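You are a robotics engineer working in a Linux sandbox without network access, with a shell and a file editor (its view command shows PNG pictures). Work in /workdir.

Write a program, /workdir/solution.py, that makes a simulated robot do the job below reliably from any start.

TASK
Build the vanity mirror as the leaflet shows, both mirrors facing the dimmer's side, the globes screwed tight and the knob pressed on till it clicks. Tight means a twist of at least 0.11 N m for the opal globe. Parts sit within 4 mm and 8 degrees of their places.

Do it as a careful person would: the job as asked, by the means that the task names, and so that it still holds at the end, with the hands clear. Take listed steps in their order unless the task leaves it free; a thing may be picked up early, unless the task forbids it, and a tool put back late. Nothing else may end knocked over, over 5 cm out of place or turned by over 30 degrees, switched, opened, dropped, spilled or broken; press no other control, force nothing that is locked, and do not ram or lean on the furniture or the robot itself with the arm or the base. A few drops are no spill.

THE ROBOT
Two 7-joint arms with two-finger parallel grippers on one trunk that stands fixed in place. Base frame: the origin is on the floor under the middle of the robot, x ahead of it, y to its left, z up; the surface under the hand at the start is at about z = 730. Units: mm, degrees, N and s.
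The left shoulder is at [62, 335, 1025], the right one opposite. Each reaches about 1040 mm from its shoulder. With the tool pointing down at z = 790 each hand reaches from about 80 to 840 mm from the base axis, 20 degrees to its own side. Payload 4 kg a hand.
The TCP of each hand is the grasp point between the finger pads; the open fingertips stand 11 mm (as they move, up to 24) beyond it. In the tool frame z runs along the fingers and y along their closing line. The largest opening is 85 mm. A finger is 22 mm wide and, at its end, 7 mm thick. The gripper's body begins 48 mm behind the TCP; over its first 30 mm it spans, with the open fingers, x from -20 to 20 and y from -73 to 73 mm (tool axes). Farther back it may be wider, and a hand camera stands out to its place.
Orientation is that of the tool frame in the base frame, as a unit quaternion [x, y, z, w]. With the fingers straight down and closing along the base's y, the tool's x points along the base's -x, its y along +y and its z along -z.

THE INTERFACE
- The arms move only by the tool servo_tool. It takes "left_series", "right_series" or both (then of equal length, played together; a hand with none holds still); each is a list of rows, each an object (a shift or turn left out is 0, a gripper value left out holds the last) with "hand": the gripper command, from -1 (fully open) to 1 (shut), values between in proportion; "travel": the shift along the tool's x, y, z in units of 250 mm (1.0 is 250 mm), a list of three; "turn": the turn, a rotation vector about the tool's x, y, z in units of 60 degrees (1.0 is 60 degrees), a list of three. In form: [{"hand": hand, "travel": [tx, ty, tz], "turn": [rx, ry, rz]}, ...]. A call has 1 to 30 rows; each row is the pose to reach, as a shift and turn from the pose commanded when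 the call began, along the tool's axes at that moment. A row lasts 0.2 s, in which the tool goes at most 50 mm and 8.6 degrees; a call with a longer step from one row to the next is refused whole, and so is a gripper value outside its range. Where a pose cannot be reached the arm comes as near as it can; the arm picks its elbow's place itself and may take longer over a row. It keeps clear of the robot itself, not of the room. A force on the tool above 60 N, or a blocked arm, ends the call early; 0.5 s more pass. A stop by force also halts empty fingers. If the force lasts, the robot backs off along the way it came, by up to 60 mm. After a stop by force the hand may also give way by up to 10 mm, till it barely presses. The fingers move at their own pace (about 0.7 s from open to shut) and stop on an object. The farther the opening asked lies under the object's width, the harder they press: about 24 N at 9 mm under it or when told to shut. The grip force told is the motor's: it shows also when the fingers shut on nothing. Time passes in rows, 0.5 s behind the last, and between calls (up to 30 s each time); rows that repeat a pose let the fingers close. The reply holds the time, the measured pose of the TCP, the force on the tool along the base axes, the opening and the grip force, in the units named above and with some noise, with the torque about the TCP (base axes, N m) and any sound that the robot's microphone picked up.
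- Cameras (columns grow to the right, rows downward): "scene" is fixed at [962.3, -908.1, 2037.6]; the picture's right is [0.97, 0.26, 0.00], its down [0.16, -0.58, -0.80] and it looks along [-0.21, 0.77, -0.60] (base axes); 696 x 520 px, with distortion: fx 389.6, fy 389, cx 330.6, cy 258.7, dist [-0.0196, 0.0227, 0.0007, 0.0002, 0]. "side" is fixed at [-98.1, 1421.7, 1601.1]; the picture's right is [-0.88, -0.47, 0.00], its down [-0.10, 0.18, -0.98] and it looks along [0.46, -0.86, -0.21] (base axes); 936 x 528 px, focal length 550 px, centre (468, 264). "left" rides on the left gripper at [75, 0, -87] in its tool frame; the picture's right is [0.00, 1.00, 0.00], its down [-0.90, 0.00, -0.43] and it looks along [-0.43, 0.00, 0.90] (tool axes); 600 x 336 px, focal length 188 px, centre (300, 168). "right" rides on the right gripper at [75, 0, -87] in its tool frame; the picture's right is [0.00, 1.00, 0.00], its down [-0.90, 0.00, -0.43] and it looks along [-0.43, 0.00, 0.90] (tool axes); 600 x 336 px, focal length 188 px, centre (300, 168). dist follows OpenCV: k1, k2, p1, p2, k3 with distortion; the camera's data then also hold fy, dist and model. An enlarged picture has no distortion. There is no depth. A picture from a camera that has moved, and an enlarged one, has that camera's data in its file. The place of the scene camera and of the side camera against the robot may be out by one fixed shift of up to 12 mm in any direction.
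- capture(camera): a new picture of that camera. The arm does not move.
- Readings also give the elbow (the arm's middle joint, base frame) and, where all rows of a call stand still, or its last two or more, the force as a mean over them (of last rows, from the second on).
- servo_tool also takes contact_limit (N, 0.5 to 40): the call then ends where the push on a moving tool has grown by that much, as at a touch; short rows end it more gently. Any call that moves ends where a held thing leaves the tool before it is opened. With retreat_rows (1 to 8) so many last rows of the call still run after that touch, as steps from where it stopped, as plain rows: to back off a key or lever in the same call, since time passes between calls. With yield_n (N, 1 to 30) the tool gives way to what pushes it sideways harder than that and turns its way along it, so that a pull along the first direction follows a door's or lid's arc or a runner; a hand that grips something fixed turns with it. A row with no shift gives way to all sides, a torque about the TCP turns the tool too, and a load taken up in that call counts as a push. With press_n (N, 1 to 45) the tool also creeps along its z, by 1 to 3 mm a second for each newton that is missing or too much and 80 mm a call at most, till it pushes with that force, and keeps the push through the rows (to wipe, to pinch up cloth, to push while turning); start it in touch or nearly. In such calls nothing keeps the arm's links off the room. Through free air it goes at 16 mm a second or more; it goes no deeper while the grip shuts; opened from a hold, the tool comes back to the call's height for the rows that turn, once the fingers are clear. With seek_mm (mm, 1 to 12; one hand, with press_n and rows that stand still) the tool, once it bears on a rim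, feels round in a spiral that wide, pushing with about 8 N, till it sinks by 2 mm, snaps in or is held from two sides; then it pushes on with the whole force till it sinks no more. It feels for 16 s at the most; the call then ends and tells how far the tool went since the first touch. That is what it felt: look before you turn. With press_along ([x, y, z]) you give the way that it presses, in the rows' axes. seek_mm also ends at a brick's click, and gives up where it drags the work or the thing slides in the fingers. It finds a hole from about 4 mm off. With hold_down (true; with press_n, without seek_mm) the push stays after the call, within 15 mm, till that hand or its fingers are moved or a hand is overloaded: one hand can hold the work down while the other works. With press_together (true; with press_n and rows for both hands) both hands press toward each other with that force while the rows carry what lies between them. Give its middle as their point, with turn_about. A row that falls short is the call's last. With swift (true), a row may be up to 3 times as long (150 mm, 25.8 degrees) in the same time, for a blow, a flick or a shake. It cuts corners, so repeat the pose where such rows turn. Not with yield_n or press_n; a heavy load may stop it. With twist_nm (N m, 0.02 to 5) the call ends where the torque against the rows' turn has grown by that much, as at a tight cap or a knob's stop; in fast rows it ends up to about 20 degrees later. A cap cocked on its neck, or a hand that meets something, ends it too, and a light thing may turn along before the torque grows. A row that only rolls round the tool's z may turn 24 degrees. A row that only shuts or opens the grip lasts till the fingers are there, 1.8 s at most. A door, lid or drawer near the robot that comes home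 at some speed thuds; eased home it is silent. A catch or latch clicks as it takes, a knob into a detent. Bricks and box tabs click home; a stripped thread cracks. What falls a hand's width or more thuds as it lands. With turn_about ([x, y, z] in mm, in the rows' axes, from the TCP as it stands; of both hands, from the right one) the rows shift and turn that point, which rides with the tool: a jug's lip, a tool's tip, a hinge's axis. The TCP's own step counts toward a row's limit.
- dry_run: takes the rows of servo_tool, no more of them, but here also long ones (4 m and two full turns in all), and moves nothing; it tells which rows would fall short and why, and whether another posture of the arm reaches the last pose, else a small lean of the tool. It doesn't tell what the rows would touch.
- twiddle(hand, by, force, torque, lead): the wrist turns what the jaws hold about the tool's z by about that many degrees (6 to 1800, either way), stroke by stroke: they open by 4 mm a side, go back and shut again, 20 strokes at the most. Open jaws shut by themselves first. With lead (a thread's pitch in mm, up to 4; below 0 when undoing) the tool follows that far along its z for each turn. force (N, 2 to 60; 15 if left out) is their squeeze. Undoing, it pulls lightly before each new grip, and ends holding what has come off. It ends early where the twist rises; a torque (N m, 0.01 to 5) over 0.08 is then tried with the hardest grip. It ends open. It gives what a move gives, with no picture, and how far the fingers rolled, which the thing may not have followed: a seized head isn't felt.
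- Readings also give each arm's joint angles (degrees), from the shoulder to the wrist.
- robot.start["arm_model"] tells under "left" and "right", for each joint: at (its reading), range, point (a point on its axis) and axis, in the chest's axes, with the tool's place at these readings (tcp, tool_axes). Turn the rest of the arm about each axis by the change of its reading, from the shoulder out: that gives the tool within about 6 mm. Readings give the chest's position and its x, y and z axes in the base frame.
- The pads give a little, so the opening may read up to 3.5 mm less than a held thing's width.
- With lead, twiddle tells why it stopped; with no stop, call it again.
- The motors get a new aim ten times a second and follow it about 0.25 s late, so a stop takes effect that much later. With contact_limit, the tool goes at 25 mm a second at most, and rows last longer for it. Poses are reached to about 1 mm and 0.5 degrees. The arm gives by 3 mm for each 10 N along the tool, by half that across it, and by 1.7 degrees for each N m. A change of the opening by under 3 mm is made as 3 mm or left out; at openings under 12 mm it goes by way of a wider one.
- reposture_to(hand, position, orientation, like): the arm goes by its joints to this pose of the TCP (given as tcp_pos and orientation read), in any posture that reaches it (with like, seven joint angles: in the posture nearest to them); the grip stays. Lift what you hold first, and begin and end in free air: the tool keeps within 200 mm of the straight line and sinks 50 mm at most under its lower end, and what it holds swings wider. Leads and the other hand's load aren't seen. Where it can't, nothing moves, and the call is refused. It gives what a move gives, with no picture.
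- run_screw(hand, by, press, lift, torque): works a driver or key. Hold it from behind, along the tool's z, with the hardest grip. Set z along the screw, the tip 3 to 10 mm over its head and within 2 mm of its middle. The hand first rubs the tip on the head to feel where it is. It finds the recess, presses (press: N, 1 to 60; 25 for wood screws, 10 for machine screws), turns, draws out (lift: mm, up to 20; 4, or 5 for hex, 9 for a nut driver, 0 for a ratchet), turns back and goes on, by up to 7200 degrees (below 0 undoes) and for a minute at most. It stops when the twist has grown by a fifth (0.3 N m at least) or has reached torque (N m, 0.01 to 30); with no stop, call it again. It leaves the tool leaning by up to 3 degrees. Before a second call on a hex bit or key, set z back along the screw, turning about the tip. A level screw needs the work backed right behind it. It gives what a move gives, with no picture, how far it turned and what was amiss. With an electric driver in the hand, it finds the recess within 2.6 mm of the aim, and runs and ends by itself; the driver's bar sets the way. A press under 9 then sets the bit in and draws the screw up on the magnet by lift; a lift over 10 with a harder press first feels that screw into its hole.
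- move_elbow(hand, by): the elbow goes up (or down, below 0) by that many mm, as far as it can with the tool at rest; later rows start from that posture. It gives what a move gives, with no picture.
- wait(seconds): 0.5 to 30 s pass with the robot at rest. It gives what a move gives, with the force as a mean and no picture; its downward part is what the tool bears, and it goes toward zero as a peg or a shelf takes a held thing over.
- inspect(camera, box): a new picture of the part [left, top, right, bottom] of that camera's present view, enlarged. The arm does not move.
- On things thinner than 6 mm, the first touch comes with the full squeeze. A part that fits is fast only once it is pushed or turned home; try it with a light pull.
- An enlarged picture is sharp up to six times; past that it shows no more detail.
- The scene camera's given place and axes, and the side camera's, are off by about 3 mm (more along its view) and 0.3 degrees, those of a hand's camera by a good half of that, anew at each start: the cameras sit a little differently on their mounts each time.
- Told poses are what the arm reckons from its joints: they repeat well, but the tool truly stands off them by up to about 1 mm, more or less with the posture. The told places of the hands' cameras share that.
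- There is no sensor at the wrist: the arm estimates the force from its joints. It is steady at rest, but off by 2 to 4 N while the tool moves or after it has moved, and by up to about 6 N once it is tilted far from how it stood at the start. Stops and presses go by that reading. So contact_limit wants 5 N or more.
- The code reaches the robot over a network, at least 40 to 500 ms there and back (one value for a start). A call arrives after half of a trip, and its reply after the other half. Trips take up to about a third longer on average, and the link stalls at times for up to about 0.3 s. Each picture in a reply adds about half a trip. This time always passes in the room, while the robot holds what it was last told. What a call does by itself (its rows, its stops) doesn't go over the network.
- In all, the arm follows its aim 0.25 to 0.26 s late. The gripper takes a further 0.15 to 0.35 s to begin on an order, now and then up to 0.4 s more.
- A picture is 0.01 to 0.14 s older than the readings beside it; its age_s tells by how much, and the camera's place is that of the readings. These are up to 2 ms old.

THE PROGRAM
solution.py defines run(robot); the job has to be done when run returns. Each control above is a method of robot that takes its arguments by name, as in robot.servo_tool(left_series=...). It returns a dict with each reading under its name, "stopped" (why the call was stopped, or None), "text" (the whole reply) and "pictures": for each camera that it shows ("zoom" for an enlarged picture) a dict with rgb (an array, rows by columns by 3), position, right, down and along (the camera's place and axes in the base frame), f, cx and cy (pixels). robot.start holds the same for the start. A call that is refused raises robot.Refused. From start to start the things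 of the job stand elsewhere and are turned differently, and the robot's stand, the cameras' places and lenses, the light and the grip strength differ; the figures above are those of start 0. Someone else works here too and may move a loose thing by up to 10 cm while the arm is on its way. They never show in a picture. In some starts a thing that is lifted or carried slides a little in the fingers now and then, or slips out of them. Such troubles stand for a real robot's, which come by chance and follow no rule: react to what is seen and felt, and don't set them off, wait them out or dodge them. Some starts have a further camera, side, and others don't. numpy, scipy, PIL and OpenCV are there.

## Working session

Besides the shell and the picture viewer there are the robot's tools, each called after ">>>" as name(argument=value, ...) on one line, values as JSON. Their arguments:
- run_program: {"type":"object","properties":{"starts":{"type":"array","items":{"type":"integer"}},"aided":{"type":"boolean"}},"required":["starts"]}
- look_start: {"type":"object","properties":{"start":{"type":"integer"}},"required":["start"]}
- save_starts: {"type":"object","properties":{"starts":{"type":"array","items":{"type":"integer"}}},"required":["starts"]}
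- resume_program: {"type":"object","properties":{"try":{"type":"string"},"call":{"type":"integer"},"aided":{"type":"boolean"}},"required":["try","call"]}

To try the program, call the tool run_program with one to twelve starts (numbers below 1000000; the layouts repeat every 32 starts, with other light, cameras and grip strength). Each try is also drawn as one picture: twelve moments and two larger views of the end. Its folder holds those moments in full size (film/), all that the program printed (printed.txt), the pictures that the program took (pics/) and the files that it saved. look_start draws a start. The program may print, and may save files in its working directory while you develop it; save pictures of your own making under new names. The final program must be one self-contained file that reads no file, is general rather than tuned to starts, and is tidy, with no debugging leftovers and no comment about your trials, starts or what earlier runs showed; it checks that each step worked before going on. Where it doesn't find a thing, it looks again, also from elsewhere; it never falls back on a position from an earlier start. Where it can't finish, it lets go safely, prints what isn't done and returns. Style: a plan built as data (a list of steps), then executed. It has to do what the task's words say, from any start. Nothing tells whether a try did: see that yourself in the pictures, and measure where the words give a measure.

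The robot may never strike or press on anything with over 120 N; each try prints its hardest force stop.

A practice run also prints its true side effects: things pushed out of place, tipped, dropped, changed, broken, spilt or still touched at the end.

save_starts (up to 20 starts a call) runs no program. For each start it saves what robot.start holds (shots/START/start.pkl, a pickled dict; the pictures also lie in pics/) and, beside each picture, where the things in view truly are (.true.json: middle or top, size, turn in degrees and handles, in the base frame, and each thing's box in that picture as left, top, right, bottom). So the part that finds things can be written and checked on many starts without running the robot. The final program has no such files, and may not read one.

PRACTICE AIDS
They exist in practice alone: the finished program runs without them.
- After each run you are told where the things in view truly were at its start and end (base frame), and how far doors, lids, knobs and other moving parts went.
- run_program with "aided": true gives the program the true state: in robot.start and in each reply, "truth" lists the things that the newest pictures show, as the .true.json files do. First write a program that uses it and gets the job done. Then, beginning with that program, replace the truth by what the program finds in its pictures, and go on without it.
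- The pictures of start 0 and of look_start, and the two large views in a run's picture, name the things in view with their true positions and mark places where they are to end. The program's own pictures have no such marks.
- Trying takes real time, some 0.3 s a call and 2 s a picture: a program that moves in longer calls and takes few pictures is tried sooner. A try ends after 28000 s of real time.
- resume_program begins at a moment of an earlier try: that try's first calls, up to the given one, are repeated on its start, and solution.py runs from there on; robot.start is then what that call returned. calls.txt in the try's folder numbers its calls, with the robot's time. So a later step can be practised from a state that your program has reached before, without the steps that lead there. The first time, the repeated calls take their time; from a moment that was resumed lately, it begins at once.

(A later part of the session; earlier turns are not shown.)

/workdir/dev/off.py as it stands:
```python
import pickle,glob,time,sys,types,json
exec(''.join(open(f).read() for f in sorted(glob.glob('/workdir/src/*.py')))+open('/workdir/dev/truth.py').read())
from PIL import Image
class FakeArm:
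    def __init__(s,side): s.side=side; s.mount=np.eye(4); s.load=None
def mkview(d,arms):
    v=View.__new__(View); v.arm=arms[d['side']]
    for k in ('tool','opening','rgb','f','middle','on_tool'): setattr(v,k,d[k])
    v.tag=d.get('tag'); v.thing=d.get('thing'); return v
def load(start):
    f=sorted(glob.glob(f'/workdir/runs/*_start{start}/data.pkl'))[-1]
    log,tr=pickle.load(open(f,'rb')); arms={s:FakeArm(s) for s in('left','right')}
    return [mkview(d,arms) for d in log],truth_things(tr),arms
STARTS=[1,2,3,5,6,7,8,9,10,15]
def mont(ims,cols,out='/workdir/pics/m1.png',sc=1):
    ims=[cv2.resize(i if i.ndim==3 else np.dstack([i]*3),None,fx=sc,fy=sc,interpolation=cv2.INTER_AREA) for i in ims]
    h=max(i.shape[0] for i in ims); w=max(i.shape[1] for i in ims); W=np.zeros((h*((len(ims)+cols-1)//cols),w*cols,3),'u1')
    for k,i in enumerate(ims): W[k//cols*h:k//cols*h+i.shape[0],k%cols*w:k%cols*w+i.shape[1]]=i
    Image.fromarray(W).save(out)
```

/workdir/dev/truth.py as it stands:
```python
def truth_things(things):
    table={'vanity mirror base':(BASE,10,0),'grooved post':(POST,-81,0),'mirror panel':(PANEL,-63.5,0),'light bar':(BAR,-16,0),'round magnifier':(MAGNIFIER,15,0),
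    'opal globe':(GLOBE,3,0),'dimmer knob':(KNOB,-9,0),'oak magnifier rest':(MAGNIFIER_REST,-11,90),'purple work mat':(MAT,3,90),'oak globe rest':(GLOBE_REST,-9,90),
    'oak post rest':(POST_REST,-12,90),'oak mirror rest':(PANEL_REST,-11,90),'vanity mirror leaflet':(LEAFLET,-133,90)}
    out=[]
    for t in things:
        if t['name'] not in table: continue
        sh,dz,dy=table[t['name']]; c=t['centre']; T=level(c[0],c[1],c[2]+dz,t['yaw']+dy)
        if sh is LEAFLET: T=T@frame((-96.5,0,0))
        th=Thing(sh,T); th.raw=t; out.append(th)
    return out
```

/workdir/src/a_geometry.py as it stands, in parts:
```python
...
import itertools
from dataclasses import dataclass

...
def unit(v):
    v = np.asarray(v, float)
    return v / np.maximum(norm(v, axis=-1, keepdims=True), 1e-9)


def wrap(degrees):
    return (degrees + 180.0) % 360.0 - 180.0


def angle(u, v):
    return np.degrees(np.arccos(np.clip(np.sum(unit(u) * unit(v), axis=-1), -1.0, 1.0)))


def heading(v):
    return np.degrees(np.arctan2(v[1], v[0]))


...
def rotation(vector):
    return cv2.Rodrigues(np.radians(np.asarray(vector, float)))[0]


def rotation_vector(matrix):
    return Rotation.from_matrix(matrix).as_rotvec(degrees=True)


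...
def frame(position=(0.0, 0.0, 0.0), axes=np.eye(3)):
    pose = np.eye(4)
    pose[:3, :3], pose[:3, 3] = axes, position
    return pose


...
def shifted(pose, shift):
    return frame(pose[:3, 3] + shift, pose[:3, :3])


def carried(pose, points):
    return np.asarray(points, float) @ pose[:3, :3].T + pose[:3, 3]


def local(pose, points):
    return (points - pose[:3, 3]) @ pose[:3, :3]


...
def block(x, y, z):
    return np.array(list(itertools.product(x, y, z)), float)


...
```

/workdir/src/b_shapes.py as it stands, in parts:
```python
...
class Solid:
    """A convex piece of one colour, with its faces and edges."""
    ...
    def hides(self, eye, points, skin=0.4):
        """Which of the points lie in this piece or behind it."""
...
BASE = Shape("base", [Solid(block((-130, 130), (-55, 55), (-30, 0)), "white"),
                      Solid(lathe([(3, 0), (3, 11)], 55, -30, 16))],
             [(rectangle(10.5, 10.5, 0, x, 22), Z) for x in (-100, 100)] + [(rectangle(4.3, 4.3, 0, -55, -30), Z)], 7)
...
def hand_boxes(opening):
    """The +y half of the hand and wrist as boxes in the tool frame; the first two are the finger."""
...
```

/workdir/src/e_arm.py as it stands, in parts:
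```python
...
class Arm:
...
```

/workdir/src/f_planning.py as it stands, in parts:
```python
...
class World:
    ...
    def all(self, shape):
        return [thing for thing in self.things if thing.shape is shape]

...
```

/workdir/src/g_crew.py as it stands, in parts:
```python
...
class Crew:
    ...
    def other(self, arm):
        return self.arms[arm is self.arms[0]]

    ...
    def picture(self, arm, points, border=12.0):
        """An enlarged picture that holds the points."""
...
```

```bash
cd /workdir; cat > src/c_pictures.py <<'E'

# ---------------------------------------------------------------- pictures

def between(values, a, b, c=np.inf, d=np.inf):
    """1 from b to c, falling to 0 at a and at d."""
    rising = np.clip((values - a) / (b - a), 0, 1)
    return rising if c == np.inf else rising * np.clip((d - values) / (d - c), 0, 1)


def tones_of(rgb):
    """How much each pixel looks like each material."""
    hue, saturation, value = cv2.split(cv2.cvtColor(rgb, cv2.COLOR_RGB2HSV))
    warm = wrap(hue)
    gilt = saturation + 0.2 * between(warm, 30, 44)
    return {"white": between(saturation, 0.20, 0.12) * between(value, 0.45, 0.62),
            "brass": between(warm, 10, 18, 62, 72) * between(gilt, 0.55, 0.66) * between(value, 0.10, 0.20),
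            "oak": between(warm, 18, 25, 50, 60) * between(saturation, 0.10, 0.18, 0.58, 0.68) * between(value, 0.3, 0.5),
            "pink": between(warm, -62, -48, -8, 2) * between(saturation, 0.08, 0.16) * between(value + saturation, 0.7, 0.9),
            "purple": between(hue, 235, 250, 302, 315) * between(saturation, 0.10, 0.17) * between(value, 0.95, 0.85)}


class View:
    """A hand camera's picture. The camera's pose has the columns right, down and along."""

    def __init__(self, picture, arm):
        self.arm, self.tool, self.opening = arm, arm.pose, arm.opening
        self.rgb = picture["rgb"]
        self.f, self.middle = picture["f"], np.array([picture["cx"], picture["cy"]]) - 0.5
        axes = Rotation.from_matrix(np.array([picture[key] for key in ("right", "down", "along")]).T).as_matrix()
        self.on_tool = inv(self.tool) @ frame(picture["position"], axes)

    @property
    def camera(self):
        return self.tool @ self.arm.mount @ self.on_tool

    @cached_property
    def smooth(self):
        return cv2.GaussianBlur(self.rgb.astype(np.float32) / 255, (0, 0), 0.9)

    @cached_property
    def lab(self):
        return cv2.cvtColor(self.smooth, cv2.COLOR_RGB2Lab)

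    @cached_property
    def tones(self):
        return {name: tone.astype(np.float32) for name, tone in tones_of(self.smooth).items()}

    @cached_property
    def fingers(self):
        return [Solid(block(*box.T) * (1, side, 1)) for box in hand_boxes(self.opening)[:5] for side in (1, -1)]

    def project(self, points, camera=None):
        seen = local(self.camera if camera is None else camera, points)
        depth = np.maximum(seen[..., 2:], 1.0)
        return self.middle + self.f * seen[..., :2] / depth, depth[..., 0]

    def holds(self, pixels, border=3):
        return np.all((pixels >= border) & (pixels <= np.array(self.rgb.shape[1::-1]) - 1 - border), axis=-1)

    def cover(self, placed_solids, grow=0.0):
        """The pixels that the (pose, solid) pairs cover, grown by some mm."""
        mask = np.zeros(self.rgb.shape[:2], np.uint8)
        for pose, solid in placed_solids:
            pixels, depth = self.project(carried(pose, solid.corners))
            if depth.min() > 5:
                outline = cv2.convexHull(np.round(pixels).astype(np.int32))
                cv2.fillConvexPoly(mask, outline, 1)
                cv2.polylines(mask, [outline], True, 1, int(np.clip(2 * grow * self.f / np.median(depth), 1, 40)))
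        return mask.astype(bool)


def sampled(image, pixels):
    """The image's values at an n x m array of pixel positions."""
    return cv2.remap(image, pixels.astype(np.float32), None, cv2.INTER_LINEAR, borderMode=cv2.BORDER_REPLICATE)

E
sed -i 's/^from dataclasses import dataclass/from dataclasses import dataclass\nfrom functools import cached_property/' src/a_geometry.py
cat > src/d_fitting.py <<'E'

# ---------------------------------------------------------------- fitting a shape's edges to pictures

class Tracing:
    """Points along the edges of a thing that one view should show, in the thing's own frame."""

    def __init__(self, view, thing, others):
        self.view, self.thing = view, thing
        eye, shape = view.camera[:3, 3], thing.shape
        own_eye = local(thing.pose, eye)
        ends, inside, tones, marks = [], [], [], []
        for solid in shape.solids:
            edges, outline = solid.edges(own_eye)
            ends.append(edges)
            inside.append(np.tile(solid.centre, (len(edges), 1)))
            tones += [solid.tone if flag else None for flag in outline]
            marks += [False] * len(edges)
        for loop, facing in shape.marks:
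            if np.dot(unit(own_eye - loop[0]), facing) > 0.15:
                ends.append(np.stack([loop, np.roll(loop, 1, axis=0)], axis=1))
                inside.append(np.tile(loop.mean(axis=0), (len(loop), 1)))
                tones += [None] * len(loop)
                marks += [True] * len(loop)
        ends = np.vstack(ends)
        pixels, _ = view.project(carried(thing.pose, ends))
        spans = norm(pixels[:, 1] - pixels[:, 0], axis=1)
        counts = np.clip(np.round(spans / 7), 1, 80).astype(int)
        edge = np.repeat(np.arange(len(ends)), counts)
        share = (np.arange(len(edge)) - np.repeat(np.cumsum(counts) - counts, counts) + 0.5) / counts[edge]
        along = (ends[:, 1] - ends[:, 0])[edge]
        points = ends[edge, 0] + share[:, None] * along
        placed = carried(thing.pose, points)
        pixels, depth = view.project(placed)
        keep = view.holds(pixels) & (depth > 30) & (spans[edge] > 0.5)
        for solid in shape.solids:
            keep[keep] = ~solid.hides(own_eye, points[keep])
        screens = [(view.tool, view.fingers)]
        screens += [(other.pose, other.shape.solids) for other in others if other is not thing and
                    norm(np.cross(other.centre - eye, unit(thing.centre - eye))) < other.shape.radius + shape.radius]
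        for pose, solids in screens:
            for solid in solids:
                keep[keep] = ~solid.hides(local(pose, eye), local(pose, placed[keep]), 0.0 if pose is view.tool else 0.8)
        self.points, self.along, self.inside = points[keep], unit(along[keep]), np.vstack(inside)[edge][keep]
        self.length = ((spans / counts)[edge] * depth / view.f)[keep]
        self.tone, self.mark = np.array(tones, object)[edge][keep], np.array(marks)[edge][keep]

    def project(self, camera):
        """Each point's pixel, the edge's outward normal there and the mm that a pixel spans."""
        pixels, depth = self.view.project(carried(self.thing.pose, self.points), camera)
        ahead, _ = self.view.project(carried(self.thing.pose, self.points + self.along), camera)
        inside, _ = self.view.project(carried(self.thing.pose, self.inside), camera)
        normals = unit(ahead - pixels)[:, ::-1] * (1, -1)
        normals *= np.where(np.sum(normals * (pixels - inside), axis=1) < 0, -1, 1)[:, None]
        return pixels, normals, depth / self.view.f

    def match(self, camera, reach):
        """Looks across each edge, up to reach mm either way, for the likeliest step in colour."""
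        pixels, normals, scale = self.project(camera)
        half = np.maximum(reach / scale, 2.5)
        count = int(np.clip(half.max(), 4, 40))
        pitch = half / count
        offsets = np.arange(-count - 4, count + 5) * pitch[:, None]
        line = pixels[:, None] + offsets[..., None] * normals[:, None]
        beside = 1.5 * (normals[:, ::-1] * (1, -1))[:, None]
        colour = sum(sampled(self.view.lab, line + k * beside) for k in (-1, 0, 1)) / 3
        step = np.zeros(offsets.shape)
        step[:, 1:-1] = norm(colour[:, 2:] - colour[:, :-2], axis=2) / np.minimum(pitch, 1.5)[:, None]
        merit = step / (step + 12.0)
        self.within, self.beyond = np.ones(offsets.shape), np.zeros(offsets.shape)
        for tone in set(self.tone) - {None}:
            rows = self.tone == tone
            depth = (np.maximum(1.2 / scale[rows], 3.0)[:, None] * normals[rows])[:, None]
            self.within[rows] = sampled(self.view.tones[tone], line[rows] - depth)
            self.beyond[rows] = sampled(self.view.tones[tone], line[rows] + depth)
        merit *= (0.4 + 0.6 * self.within) * (1 - 0.4 * self.beyond) * np.exp(-0.5 * (offsets / half[:, None]) ** 2)
        peak = (step >= np.roll(step, 1, axis=1)) & (step > np.roll(step, -1, axis=1)) & (step > 2.5)
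        merit *= peak & (np.abs(offsets) <= half[:, None]) & self.view.holds(line, 1)
        row, best = np.arange(len(pixels)), np.clip(merit.argmax(axis=1), 1, offsets.shape[1] - 2)
        before, at, after = (step[row, best + k] for k in (-1, 0, 1))
        fine = np.clip(0.5 * (before - after) / np.minimum(before - 2 * at + after, -1e-6), -0.5, 0.5)
        self.found = pixels + ((offsets[row, best] + fine * pitch)[:, None] * normals)
        self.strength = np.where(merit[row, best] > 0, np.clip(at / 8.0, 0, 1), 0.0)
        self.within, self.beyond = self.within[:, count + 4], self.beyond[:, count + 4]

    def errors(self, camera):
        """How far each found edge lies from the model's in mm, its spread, and the way that closes the gap."""
        pixels, normals, scale = self.project(camera)
        slope = (pixels - self.view.middle) / self.view.f
        way = np.column_stack([normals, -np.sum(normals * slope, axis=1)]) @ camera[:3, :3].T
        return np.sum((self.found - pixels) * normals, axis=1) * scale, np.hypot(0.3, 0.5 * scale), way


@dataclass
class Fit:
    """How well a thing's model lies on the pictures; all but seen (mm of edge) are shares."""
    seen: float = 0.0
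    edges: float = 0.0
    colour: float = 0.0
    marks: float = 0.0

    @property
    def quality(self):
        return self.edges * (0.4 + 0.6 * self.colour) if self.seen > 25 else 0.0


def moved(pose, change, axes, pivot):
    """The pose after a shift and a turn about its own point pivot, both given along the axes."""
    turn, centre = rotation(axes @ change[3:]), carried(pose, pivot)
    return frame(centre + axes @ change[:3] + turn @ (pose[:3, 3] - centre), turn @ pose[:3, :3])


def fit(views, freedoms, others=(), reach=6.0, calibrate=False):
    """Moves things until their edges lie on those in the views, and returns a Fit for each.

    freedoms maps each thing to (spreads, axes, pivot): how far it may be from its present pose in
    three shifts and three turns. With calibrate, the cameras' seats on the hands are fitted too.
    """
    things = list(freedoms)
    arms = list({view.arm: None for view in views}) if calibrate else []
    spreads = np.concatenate([freedoms[thing][0] for thing in things] + [(2, 2, 2.5, 0.2, 0.2, 0.2)] * len(arms)
                             + [(0.5, 0.5, 0.5)] * len(views))
    first_view = 6 * (len(things) + len(arms))
    state = np.zeros(len(spreads))
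    poses, mounts = [thing.pose for thing in things], [arm.mount for arm in arms]
    screens = [*things, *(other for other in others if other not in things)]

    def camera(view):
        return shifted(view.camera, state[first_view + 3 * views.index(view):][:3])

    reaches = [reach * 0.6 ** k for k in range(8) if reach * 0.6 ** k > 1.5] + [1.5, 1.2]
    for span in reaches:
        tracings = [Tracing(view, thing, screens) for view in views for thing in things]
        tracings = [tracing for tracing in tracings if len(tracing.points) > 3]
        for round_ in range(4):
            normal, pull = np.diag(1 / spreads ** 2), -state / spreads ** 2
            for tracing in tracings:
                view, thing = tracing.view, tracing.thing
                if round_ % 2 == 0:
                    tracing.match(camera(view), span)
                error, spread, way = tracing.errors(camera(view))
                weight = tracing.strength * np.minimum(tracing.length / 6, 1) / spread ** 2
                weight /= 1 + (error / np.maximum(spread * 1.2, span * (0.35 if round_ % 2 == 0 else 0.25))) ** 2
                points, (_, axes, pivot) = carried(thing.pose, tracing.points), freedoms[thing]
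                slopes = np.zeros((len(points), len(state)))
                lever = np.radians(np.cross(points - carried(thing.pose, pivot), way))
                slopes[:, 6 * things.index(thing):][:, :6] = np.hstack([way @ axes, lever @ axes])
                slopes[:, first_view + 3 * views.index(view):][:, :3] = -way
                if calibrate:
                    lever = np.radians(np.cross(points - view.camera[:3, 3], way))
                    slopes[:, 6 * (len(things) + arms.index(view.arm)):][:, :6] = -np.hstack(
                        [way @ view.tool[:3, :3], lever @ view.tool[:3, :3]])
                normal += slopes.T @ (slopes * weight[:, None])
                pull += slopes.T @ (weight * error)
            state += np.linalg.solve(normal, pull)
            for k, thing in enumerate(things):
                thing.pose = moved(poses[k], state[6 * k:][:6], *freedoms[thing][1:])
            for k, arm in enumerate(arms):
                arm.mount = moved(mounts[k], state[6 * (len(things) + k):][:6], np.eye(3), Arm.CAMERA[:3, 3])
    return [judge([(tracing, camera(tracing.view)) for tracing in tracings if tracing.thing is thing]) for thing in things]


def judge(tracings):
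    if not tracings:
        return Fit()
    rows = []
    for tracing, camera in tracings:
        tracing.match(camera, 1.5)
        error, spread, _ = tracing.errors(camera)
        rows.append(np.column_stack([tracing.length, tracing.strength * np.exp(-0.5 * (error / (2 * spread)) ** 2),
                                     tracing.within * (1 - 0.7 * tracing.beyond), np.not_equal(tracing.tone, None),
                                     tracing.mark]))
    length, support, colour, toned, mark = np.vstack(rows).T
    weight = length * (1 + toned)
    return Fit(length.sum(), np.sum(support * weight) / weight.sum(),
               np.sum(colour * length * toned) / max(np.sum(length * toned), 1e-6),
               np.sum(support * length * mark) / max(np.sum(length * mark), 1e-6))


def standing(thing, shift=10.0, lift=3.0, tilt=1.0, turn=10.0):
    """The freedom of a thing that rests on something."""
    return np.array([shift, shift, lift, tilt, tilt, turn], float), np.eye(3), thing.shape.centre

E
cat >> dev/off.py <<'E'
def overlay(v,things,others=(),sc=1):
    im=cv2.resize(v.rgb,None,fx=sc,fy=sc,interpolation=cv2.INTER_CUBIC)
    for th in things:
        t=Tracing(v,th,others)
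        if len(t.points)==0: continue
        for p in t.project(v.camera)[0]: cv2.circle(im,tuple(np.round(((p+.5)*sc-.5)*4).astype(int)),3,(0,255,0),-1,cv2.LINE_AA,2)
    return im
def fs(f): return f'seen {f.seen:.0f} e {f.edges:.2f} c {f.colour:.2f} m {f.marks:.2f} q {f.quality:.2f}'
def ps(T): return f'{np.round(T[:3,3],1)} yaw {heading(T[:3,0]):.1f} tilt {angle(T[:3,2],Z):.1f}'
def calib(V,T):
    b=[t for t in T if t.shape is BASE][0]; p0=b.pose.copy()
    f=fit([v for v in V if v.tag=='calib'],{b:standing(b,10,1.5,.2,5)},T,5,True)[0]
    return b,p0,f
E
export PYTHONPATH=$PYTHONPATH:/workdir/dev; cat > /tmp/t.py <<'E'
from off import *
np.set_printoptions(precision=2,suppress=True)
for s in STARTS:
    V,T,A=load(s); t=time.time()
    b,p0,f=calib(V,T)
    print(s,(b.pose-p0)[:3,3],round(wrap(heading(b.pose[:3,0])-heading(p0[:3,0])),2),fs(f),*[np.r_[carried(a.mount,Arm.CAMERA[:3,3])-Arm.CAMERA[:3,3],rotation_vector(a.mount[:3,:3])] for a in A.values()],round(time.time()-t,1))
E
python3 /tmp/t.py
```

```text
1 [-0.74 -1.11 -0.04] -0.55 seen 6342 e 0.93 c 0.96 m 0.73 q 0.91 [ 0.99  0.38 -5.47 -0.02  0.19  0.23] [ 0.59 -0.1   1.2   0.07  0.09 -0.08] 0.3
2 [ 0.05 -0.28  0.64] 0.49 seen 8580 e 0.93 c 0.91 m 0.67 q 0.88 [-2.21 -0.48 -1.63  0.03  0.18  0.05] [ 1.54 -0.93 -2.19 -0.06  0.   -0.05] 0.3
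3 [-0.61  1.11  0.03] 0.3 seen 7294 e 0.95 c 0.93 m 0.69 q 0.91 [-0.47 -1.3  -2.26  0.12  0.09 -0.05] [-1.98  0.49  1.91  0.    0.12 -0.  ] 0.2
5 [-0.54 -0.06 -0.81] 0.26 seen 6265 e 0.95 c 0.92 m 0.78 q 0.90 [-1.36 -2.46  0.28 -0.17  0.22  0.05] [-1.52  0.75 -0.53  0.06  0.04  0.1 ] 0.2
6 [-0.02 -0.48  0.95] -0.02 seen 6796 e 0.93 c 0.88 m 0.72 q 0.87 [-1.57 -0.58  1.28  0.2  -0.06 -0.13] [-2.73 -0.19  2.3  -0.04  0.07  0.11] 0.2
7 [-0.36  0.83  0.18] -0.1 seen 8452 e 0.95 c 0.93 m 0.72 q 0.91 [-2.25 -0.57  0.74  0.14  0.2   0.01] [-0.    1.88 -0.    0.14  0.1  -0.06] 0.3
8 [-0.44  0.58  0.8 ] 0.26 seen 8870 e 0.92 c 0.91 m 0.65 q 0.87 [-1.88 -0.71 -0.58  0.04  0.1   0.02] [-0.66  2.03 -0.98  0.03  0.26 -0.1 ] 0.3
9 [ 1.13  0.7  -0.58] -0.19 seen 7909 e 0.91 c 1.00 m 0.70 q 0.91 [-1.57 -1.16  0.43 -0.33 -0.1   0.06] [-0.55  1.41  3.08  0.3   0.13 -0.09] 0.3
10 [ 0.33 -0.35  0.67] 0.05 seen 8534 e 0.94 c 0.96 m 0.74 q 0.92 [-1.8   0.01  1.17 -0.04  0.03 -0.2 ] [ 0.21 -0.08 -0.37  0.07 -0.03 -0.03] 0.3
15 [0.14 0.75 0.16] -0.22 seen 8546 e 0.94 c 0.90 m 0.72 q 0.88 [ 0.5   1.39  2.69 -0.13  0.12 -0.11] [ 1.38  1.57 -1.56  0.06 -0.04 -0.01] 0.3
```

```bash
cd /workdir && ls -la . src dev && wc -l src/*.py dev/*.py
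```

```text
.:
total 68
drwxr-xr-x  8 agent agent  4096 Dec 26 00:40 .
drwxr-xr-x 22 root  root   4096 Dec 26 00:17 ..
drwxr-xr-x  2 agent agent  4096 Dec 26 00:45 dev
drwxr-xr-x  2 agent agent  4096 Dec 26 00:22 pics
drwxr-xr-x 19 agent agent  4096 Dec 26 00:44 runs
drwxr-xr-x 18 agent agent  4096 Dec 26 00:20 shots
-rw-r--r--  1 agent agent 31550 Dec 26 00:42 solution.py
drwxr-xr-x  2 agent agent  4096 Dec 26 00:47 src
drwxr-xr-x  3 agent agent  4096 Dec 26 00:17 start0

dev:
total 40
drwxr-xr-x 2 agent agent 4096 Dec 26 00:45 .
drwxr-xr-x 8 agent agent 4096 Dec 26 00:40 ..
-rw-r--r-- 1 agent agent 1781 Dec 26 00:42 collect.py
-rw-r--r-- 1 agent agent 1850 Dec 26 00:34 ex1.py
-rw-r--r-- 1 agent agent 4918 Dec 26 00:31 exlib.py
-rw-r--r-- 1 agent agent  639 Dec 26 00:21 mont.py
-rw-r--r-- 1 agent agent 1882 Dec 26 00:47 off.py
-rw-r--r-- 1 agent agent  939 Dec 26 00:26 rect.py
-rw-r--r-- 1 agent agent  753 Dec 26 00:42 truth.py

src:
total 56
drwxr-xr-x 2 agent agent  4096 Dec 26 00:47 .
drwxr-xr-x 8 agent agent  4096 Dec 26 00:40 ..
-rw-r--r-- 1 agent agent  3388 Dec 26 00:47 a_geometry.py
-rw-r--r-- 1 agent agent  7422 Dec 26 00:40 b_shapes.py
-rw-r--r-- 1 agent agent  3445 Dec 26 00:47 c_pictures.py
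-rw-r--r-- 1 agent agent 10458 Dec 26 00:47 d_fitting.py
-rw-r--r-- 1 agent agent  7962 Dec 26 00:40 e_arm.py
-rw-r--r-- 1 agent agent  6826 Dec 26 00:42 f_planning.py
-rw-r--r-- 1 agent agent  2518 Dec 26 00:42 g_crew.py
  117 src/a_geometry.py
  136 src/b_shapes.py
   75 src/c_pictures.py
  182 src/d_fitting.py
  163 src/e_arm.py
  142 src/f_planning.py
   51 src/g_crew.py
   29 dev/collect.py
   23 dev/ex1.py
   81 dev/exlib.py
   12 dev/mont.py
   32 dev/off.py
   14 dev/rect.py
   11 dev/truth.py
 1068 total
```

```bash
cd /workdir && cat src/a_geometry.py src/b_shapes.py
```

```text
"""Builds the vanity mirror: posts, mirror panel, light bar, globes, magnifier and dimmer knob.

Parts are found by their colours in the hand cameras and measured by fitting the edges of a model.
For each part a grasp is chosen that is free and within reach both where it lies and where it goes;
the part is measured again in the fingers, set in by touch and checked by eye.
Lengths are in mm, angles in degrees and poses are 4 x 4 matrices in the base frame.
"""
import itertools
from dataclasses import dataclass
from functools import cached_property

import cv2
import numpy as np
from numpy.linalg import inv, norm
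from scipy.spatial import ConvexHull
from scipy.spatial.transform import Rotation

# ---------------------------------------------------------------- geometry

X, Y, Z = np.eye(3)
HAND_DOWN = np.diag([-1.0, 1.0, -1.0])


class Trouble(Exception):
    """A step did not go as expected; it may be tried anew."""


class Fatal(Exception):
    """The job cannot be finished."""


def unit(v):
    v = np.asarray(v, float)
    return v / np.maximum(norm(v, axis=-1, keepdims=True), 1e-9)


def wrap(degrees):
    return (degrees + 180.0) % 360.0 - 180.0


def angle(u, v):
    return np.degrees(np.arccos(np.clip(np.sum(unit(u) * unit(v), axis=-1), -1.0, 1.0)))


def heading(v):
    return np.degrees(np.arctan2(v[1], v[0]))


def bearing(degrees):
    return np.array([np.cos(np.radians(degrees)), np.sin(np.radians(degrees)), 0.0])


def rotation(vector):
    return cv2.Rodrigues(np.radians(np.asarray(vector, float)))[0]


def rotation_vector(matrix):
    return Rotation.from_matrix(matrix).as_rotvec(degrees=True)


def swing(u, v):
    """The shortest rotation vector that takes direction u to direction v."""
    return unit(np.cross(u, v)) * angle(u, v)


def frame(position=(0.0, 0.0, 0.0), axes=np.eye(3)):
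    pose = np.eye(4)
    pose[:3, :3], pose[:3, 3] = axes, position
    return pose


def level(x, y, z, yaw=0.0):
    return frame((x, y, z), rotation(Z * yaw))


def shifted(pose, shift):
    return frame(pose[:3, 3] + shift, pose[:3, :3])


def carried(pose, points):
    return np.asarray(points, float) @ pose[:3, :3].T + pose[:3, 3]


def local(pose, points):
    return (points - pose[:3, 3]) @ pose[:3, :3]


def apart(a, b):
    """Distance and angle between two poses."""
    return norm(a[:3, 3] - b[:3, 3]), norm(rotation_vector(a[:3, :3].T @ b[:3, :3]))


def box_distance(points, boxes):
    """Least signed distance from any of the points to any of the boxes (rows of low and high corners)."""
    if len(points) == 0:
        return np.inf
    gap = np.maximum(boxes[:, None, 0] - points, points - boxes[:, None, 1])
    deepest = gap.max(axis=2).min()
    return deepest if deepest < 0 else np.sqrt((np.maximum(gap, 0.0) ** 2).sum(axis=2).min())


def block(x, y, z):
    return np.array(list(itertools.product(x, y, z)), float)


def ring(radius, z, x=0.0, y=0.0, count=32):
    turn = np.linspace(0.0, 2 * np.pi, count, endpoint=False)
    return np.stack([x + radius * np.cos(turn), y + radius * np.sin(turn), np.full(count, float(z))], axis=1)


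def lathe(profile, x=0.0, y=0.0, count=32):
    return np.vstack([ring(radius, z, x, y, count) for radius, z in profile])


def rectangle(half_x, half_y, z, x=0.0, y=0.0):
    return np.array([(x + i * half_x, y + j * half_y, z) for i, j in ((-1, -1), (1, -1), (1, 1), (-1, 1))], float)


# ---------------------------------------------------------------- shapes of the things

class Solid:
    """A convex piece of one colour, with its faces and edges."""

    def __init__(self, points, tone=None):
        hull = ConvexHull(points)
        self.tone = tone
        self.corners = hull.points[hull.vertices]
        self.centre = self.corners.mean(axis=0)
        self.radius = norm(self.corners - self.centre, axis=1).max()
        self.planes = np.unique(hull.equations.round(5), axis=0)
        self.triangles = hull.points[hull.simplices]
        face, corner = np.nonzero(hull.neighbors > np.arange(len(hull.neighbors))[:, None])
        normals = np.stack([hull.equations[face, :3], hull.equations[hull.neighbors[face, corner], :3]], axis=1)
        ends = np.stack([self.triangles[face, (corner + 1) % 3], self.triangles[face, (corner + 2) % 3]], axis=1)
        fold = angle(normals[:, 0], normals[:, 1])
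        self.ends, self.normals, self.sharp = ends[fold > 1], normals[fold > 1], fold[fold > 1] > 50

    def edges(self, eye):
        """The edges seen from the eye, and which of them are the outline."""
        facing = np.einsum("ijk,ik->ij", self.normals, eye - self.ends[:, 0]) > 0
        outline = facing[:, 0] != facing[:, 1]
        seen = outline | (facing[:, 0] & self.sharp)
        return self.ends[seen], outline[seen]

    def hides(self, eye, points, skin=0.4):
        """Which of the points lie in this piece or behind it."""
        rays = eye - points
        along = np.clip(np.sum((self.centre - points) * rays, axis=1) / np.sum(rays * rays, axis=1), 0, 1)
        hidden = norm(points + along[:, None] * rays - self.centre, axis=1) < self.radius
        height = points[hidden] @ self.planes[:, :3].T + self.planes[:, 3] + skin
        rate = rays[hidden] @ self.planes[:, :3].T
        crossing = -height / np.where(np.abs(rate) < 1e-9, 1e-9, rate)
        enter = np.where(rate < -1e-9, crossing, 0.0).max(axis=1, initial=0.0)
        leave = np.where(rate >= -1e-9, crossing, 1.0).min(axis=1, initial=1.0)
        hidden[hidden] = enter < leave
        return hidden

    def skin(self, spacing):
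        """Points all over the surface, about so far apart."""
        points = [self.corners]
        for a, b, c in self.triangles:
            count = int(max(norm(b - a), norm(c - a), norm(c - b)) / spacing * 1.5) + 1
            u, v = np.mgrid[:count + 1, :count + 1].reshape(2, -1, 1) / count
            points.append((a + u * (b - a) + v * (c - a))[(u + v)[:, 0] < 1.001])
        points = np.vstack(points)
        return points[np.unique(np.round(points / spacing), axis=0, return_index=True)[1]]


class Shape:
    """Solids, and marks: closed lines drawn on a face, each with the direction that it is seen from."""

    def __init__(self, name, solids, marks=(), spacing=5.0, round_=False):
        self.name, self.solids, self.marks, self.round = name, solids, marks, round_
        self.skin = np.vstack([solid.skin(spacing) for solid in solids])
        self.box = np.array([self.skin.min(axis=0), self.skin.max(axis=0)])
        self.corners = block(*self.box.T)
        self.centre = self.box.mean(axis=0)
        self.radius = norm(self.skin - self.centre, axis=1).max()


@dataclass(eq=False)
class Thing:
    shape: Shape
    pose: np.ndarray
    seat: np.ndarray = None

    @property
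    def centre(self):
        return carried(self.pose, self.shape.centre)


def upright(points, y):
    """Points of the x-y plane stood up in the x-z plane."""
    return np.stack([points[:, 0], np.full(len(points), float(y)), points[:, 1]], axis=1)


TABLE_Z, MAT_Z = 730.0, 736.0
LAMP_PLACES = (-105.0, -35.0, 35.0, 105.0)

# The base's origin is the middle of its top; the dimmer's side is -y, and so are the mirrors' faces.
BASE = Shape("base", [Solid(block((-130, 130), (-55, 55), (-30, 0)), "white"),
                      Solid(lathe([(3, 0), (3, 11)], 55, -30, 16))],
             [(rectangle(10.5, 10.5, 0, x, 22), Z) for x in (-100, 100)] + [(rectangle(4.3, 4.3, 0, -55, -30), Z)], 7)
# The post's groove faces +x.
POST = Shape("post", [Solid(block((-10, 10), (-10, 10), (0, 150)), "brass"),
                      Solid(lathe([(4, 150), (4, 158), (3, 160.6), (1, 162)], -2, 0, 16))],
             [(rectangle(3, 3.5, 150, 7, 0), Z),
              (np.array([(10, -3.5, 22), (10, 3.5, 22), (10, 3.5, 150), (10, -3.5, 150)], float), X)])
PANEL = Shape("mirror panel", [Solid(block((-95, 95), (-3, 3), (0, 127)), "pink")],
              [(upright(rectangle(81, 53.5, 0, 0, 63.5), -3), -Y)], 7)
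BAR = Shape("light bar", [Solid(block((-130, 130), (-17, 17), (0, 20)), "white")]
            + [Solid(lathe([(11, 20), (11, 32)], x, 0, 24), "brass") for x in LAMP_PLACES],
            [(ring(7.7, 32, x, 0, 16), Z) for x in LAMP_PLACES], 6)
GLOBE = Shape("globe", [Solid(lathe([(18 * np.sin(t), 18 * np.cos(t)) for t in np.radians(np.arange(5, 150, 10))]), "white"),
                        Solid(lathe([(11.5, -13.5), (9.6, -23)]), "white"),
                        Solid(lathe([(6.7, -23), (6.7, -31.5), (4.5, -34)], count=16))], round_=True)
MAGNIFIER = Shape("magnifier", [Solid(np.vstack([upright(ring(26, 0, count=40), y) for y in (-6, 6)]), "brass"),
                                Solid(lathe([(3, -25.5), (3, -34)], count=12), "brass"),
                                Solid(lathe([(3, -33.5), (8, -36.5), (8, -40)], count=20), "brass"),
                                Solid(block((-4, 4), (-4, 4), (-56, -40)))],
                  [(upright(ring(23, 0), -6), -Y)])
KNOB = Shape("knob", [Solid(lathe([(13, 0), (13, 18)]), "brass")], round_=True)

MAT = Shape("mat", [Solid(block((-170, 170), (-450, 450), (-6, 0)), "purple")], spacing=100)
LEAFLET = Shape("leaflet", [Solid(np.array([(x, y, z) for x, z in ((0, 0), (134, 265), (140, 262), (193, 0))
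                                            for y in (-210, 210)], float), "white")], spacing=12)
POST_REST = Shape("post rest", [Solid(block((-30, 30), (-60, 60), (0, 25)), "oak")], spacing=7)
PANEL_REST = Shape("panel rest", [Solid(block((-20, 20), (-60, 60), (0, 22)), "oak")], spacing=7)
GLOBE_REST = Shape("globe rest", [Solid(block((-20, 20), (-130, 130), (0, 18)), "oak")],
                   [(ring(7.3, 18, 0, y, 16), Z) for y in LAMP_PLACES])
MAGNIFIER_REST = Shape("magnifier rest", [Solid(block((-25, 25), (-30, 30), (0, 22)), "oak")],
                       [(rectangle(4.8, 4.8, 22), Z)])


def fingertip(opening):
    """How far the fingertips stand beyond the TCP; the linkage swings them forward as they close."""
    return 57.5 * np.sqrt(1 - ((opening / 2 - 5.65) / 57.5) ** 2) - 33.0


def hand_boxes(opening):
    """The +y half of the hand and wrist as boxes in the tool frame; the first two are the finger."""
    tip, pad = fingertip(opening), opening / 2
    return np.array([[(-11, pad, tip - 38), (11, pad + 7, tip)],
                     [(-11, pad + 7, tip - 45), (11, pad + 13, tip - 6)],
                     [(-20, pad, tip - 55), (20, pad + 33, tip - 37)],
                     [(-20, pad / 2, -50), (20, pad / 2 + 53, tip - 55)],
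                     [(-20, 0, -100), (20, 73, -45)],
                     [(-38, 0, -150), (38, 44, -100)],
                     [(-57, 0, -126), (-30, 25, -84)],
                     [(38, 0, -128), (101, 16, -83)],
                     [(30, 0, -175), (83, 49, -146)],
                     [(-46, 0, -360), (46, 46, -150)]], float)
```

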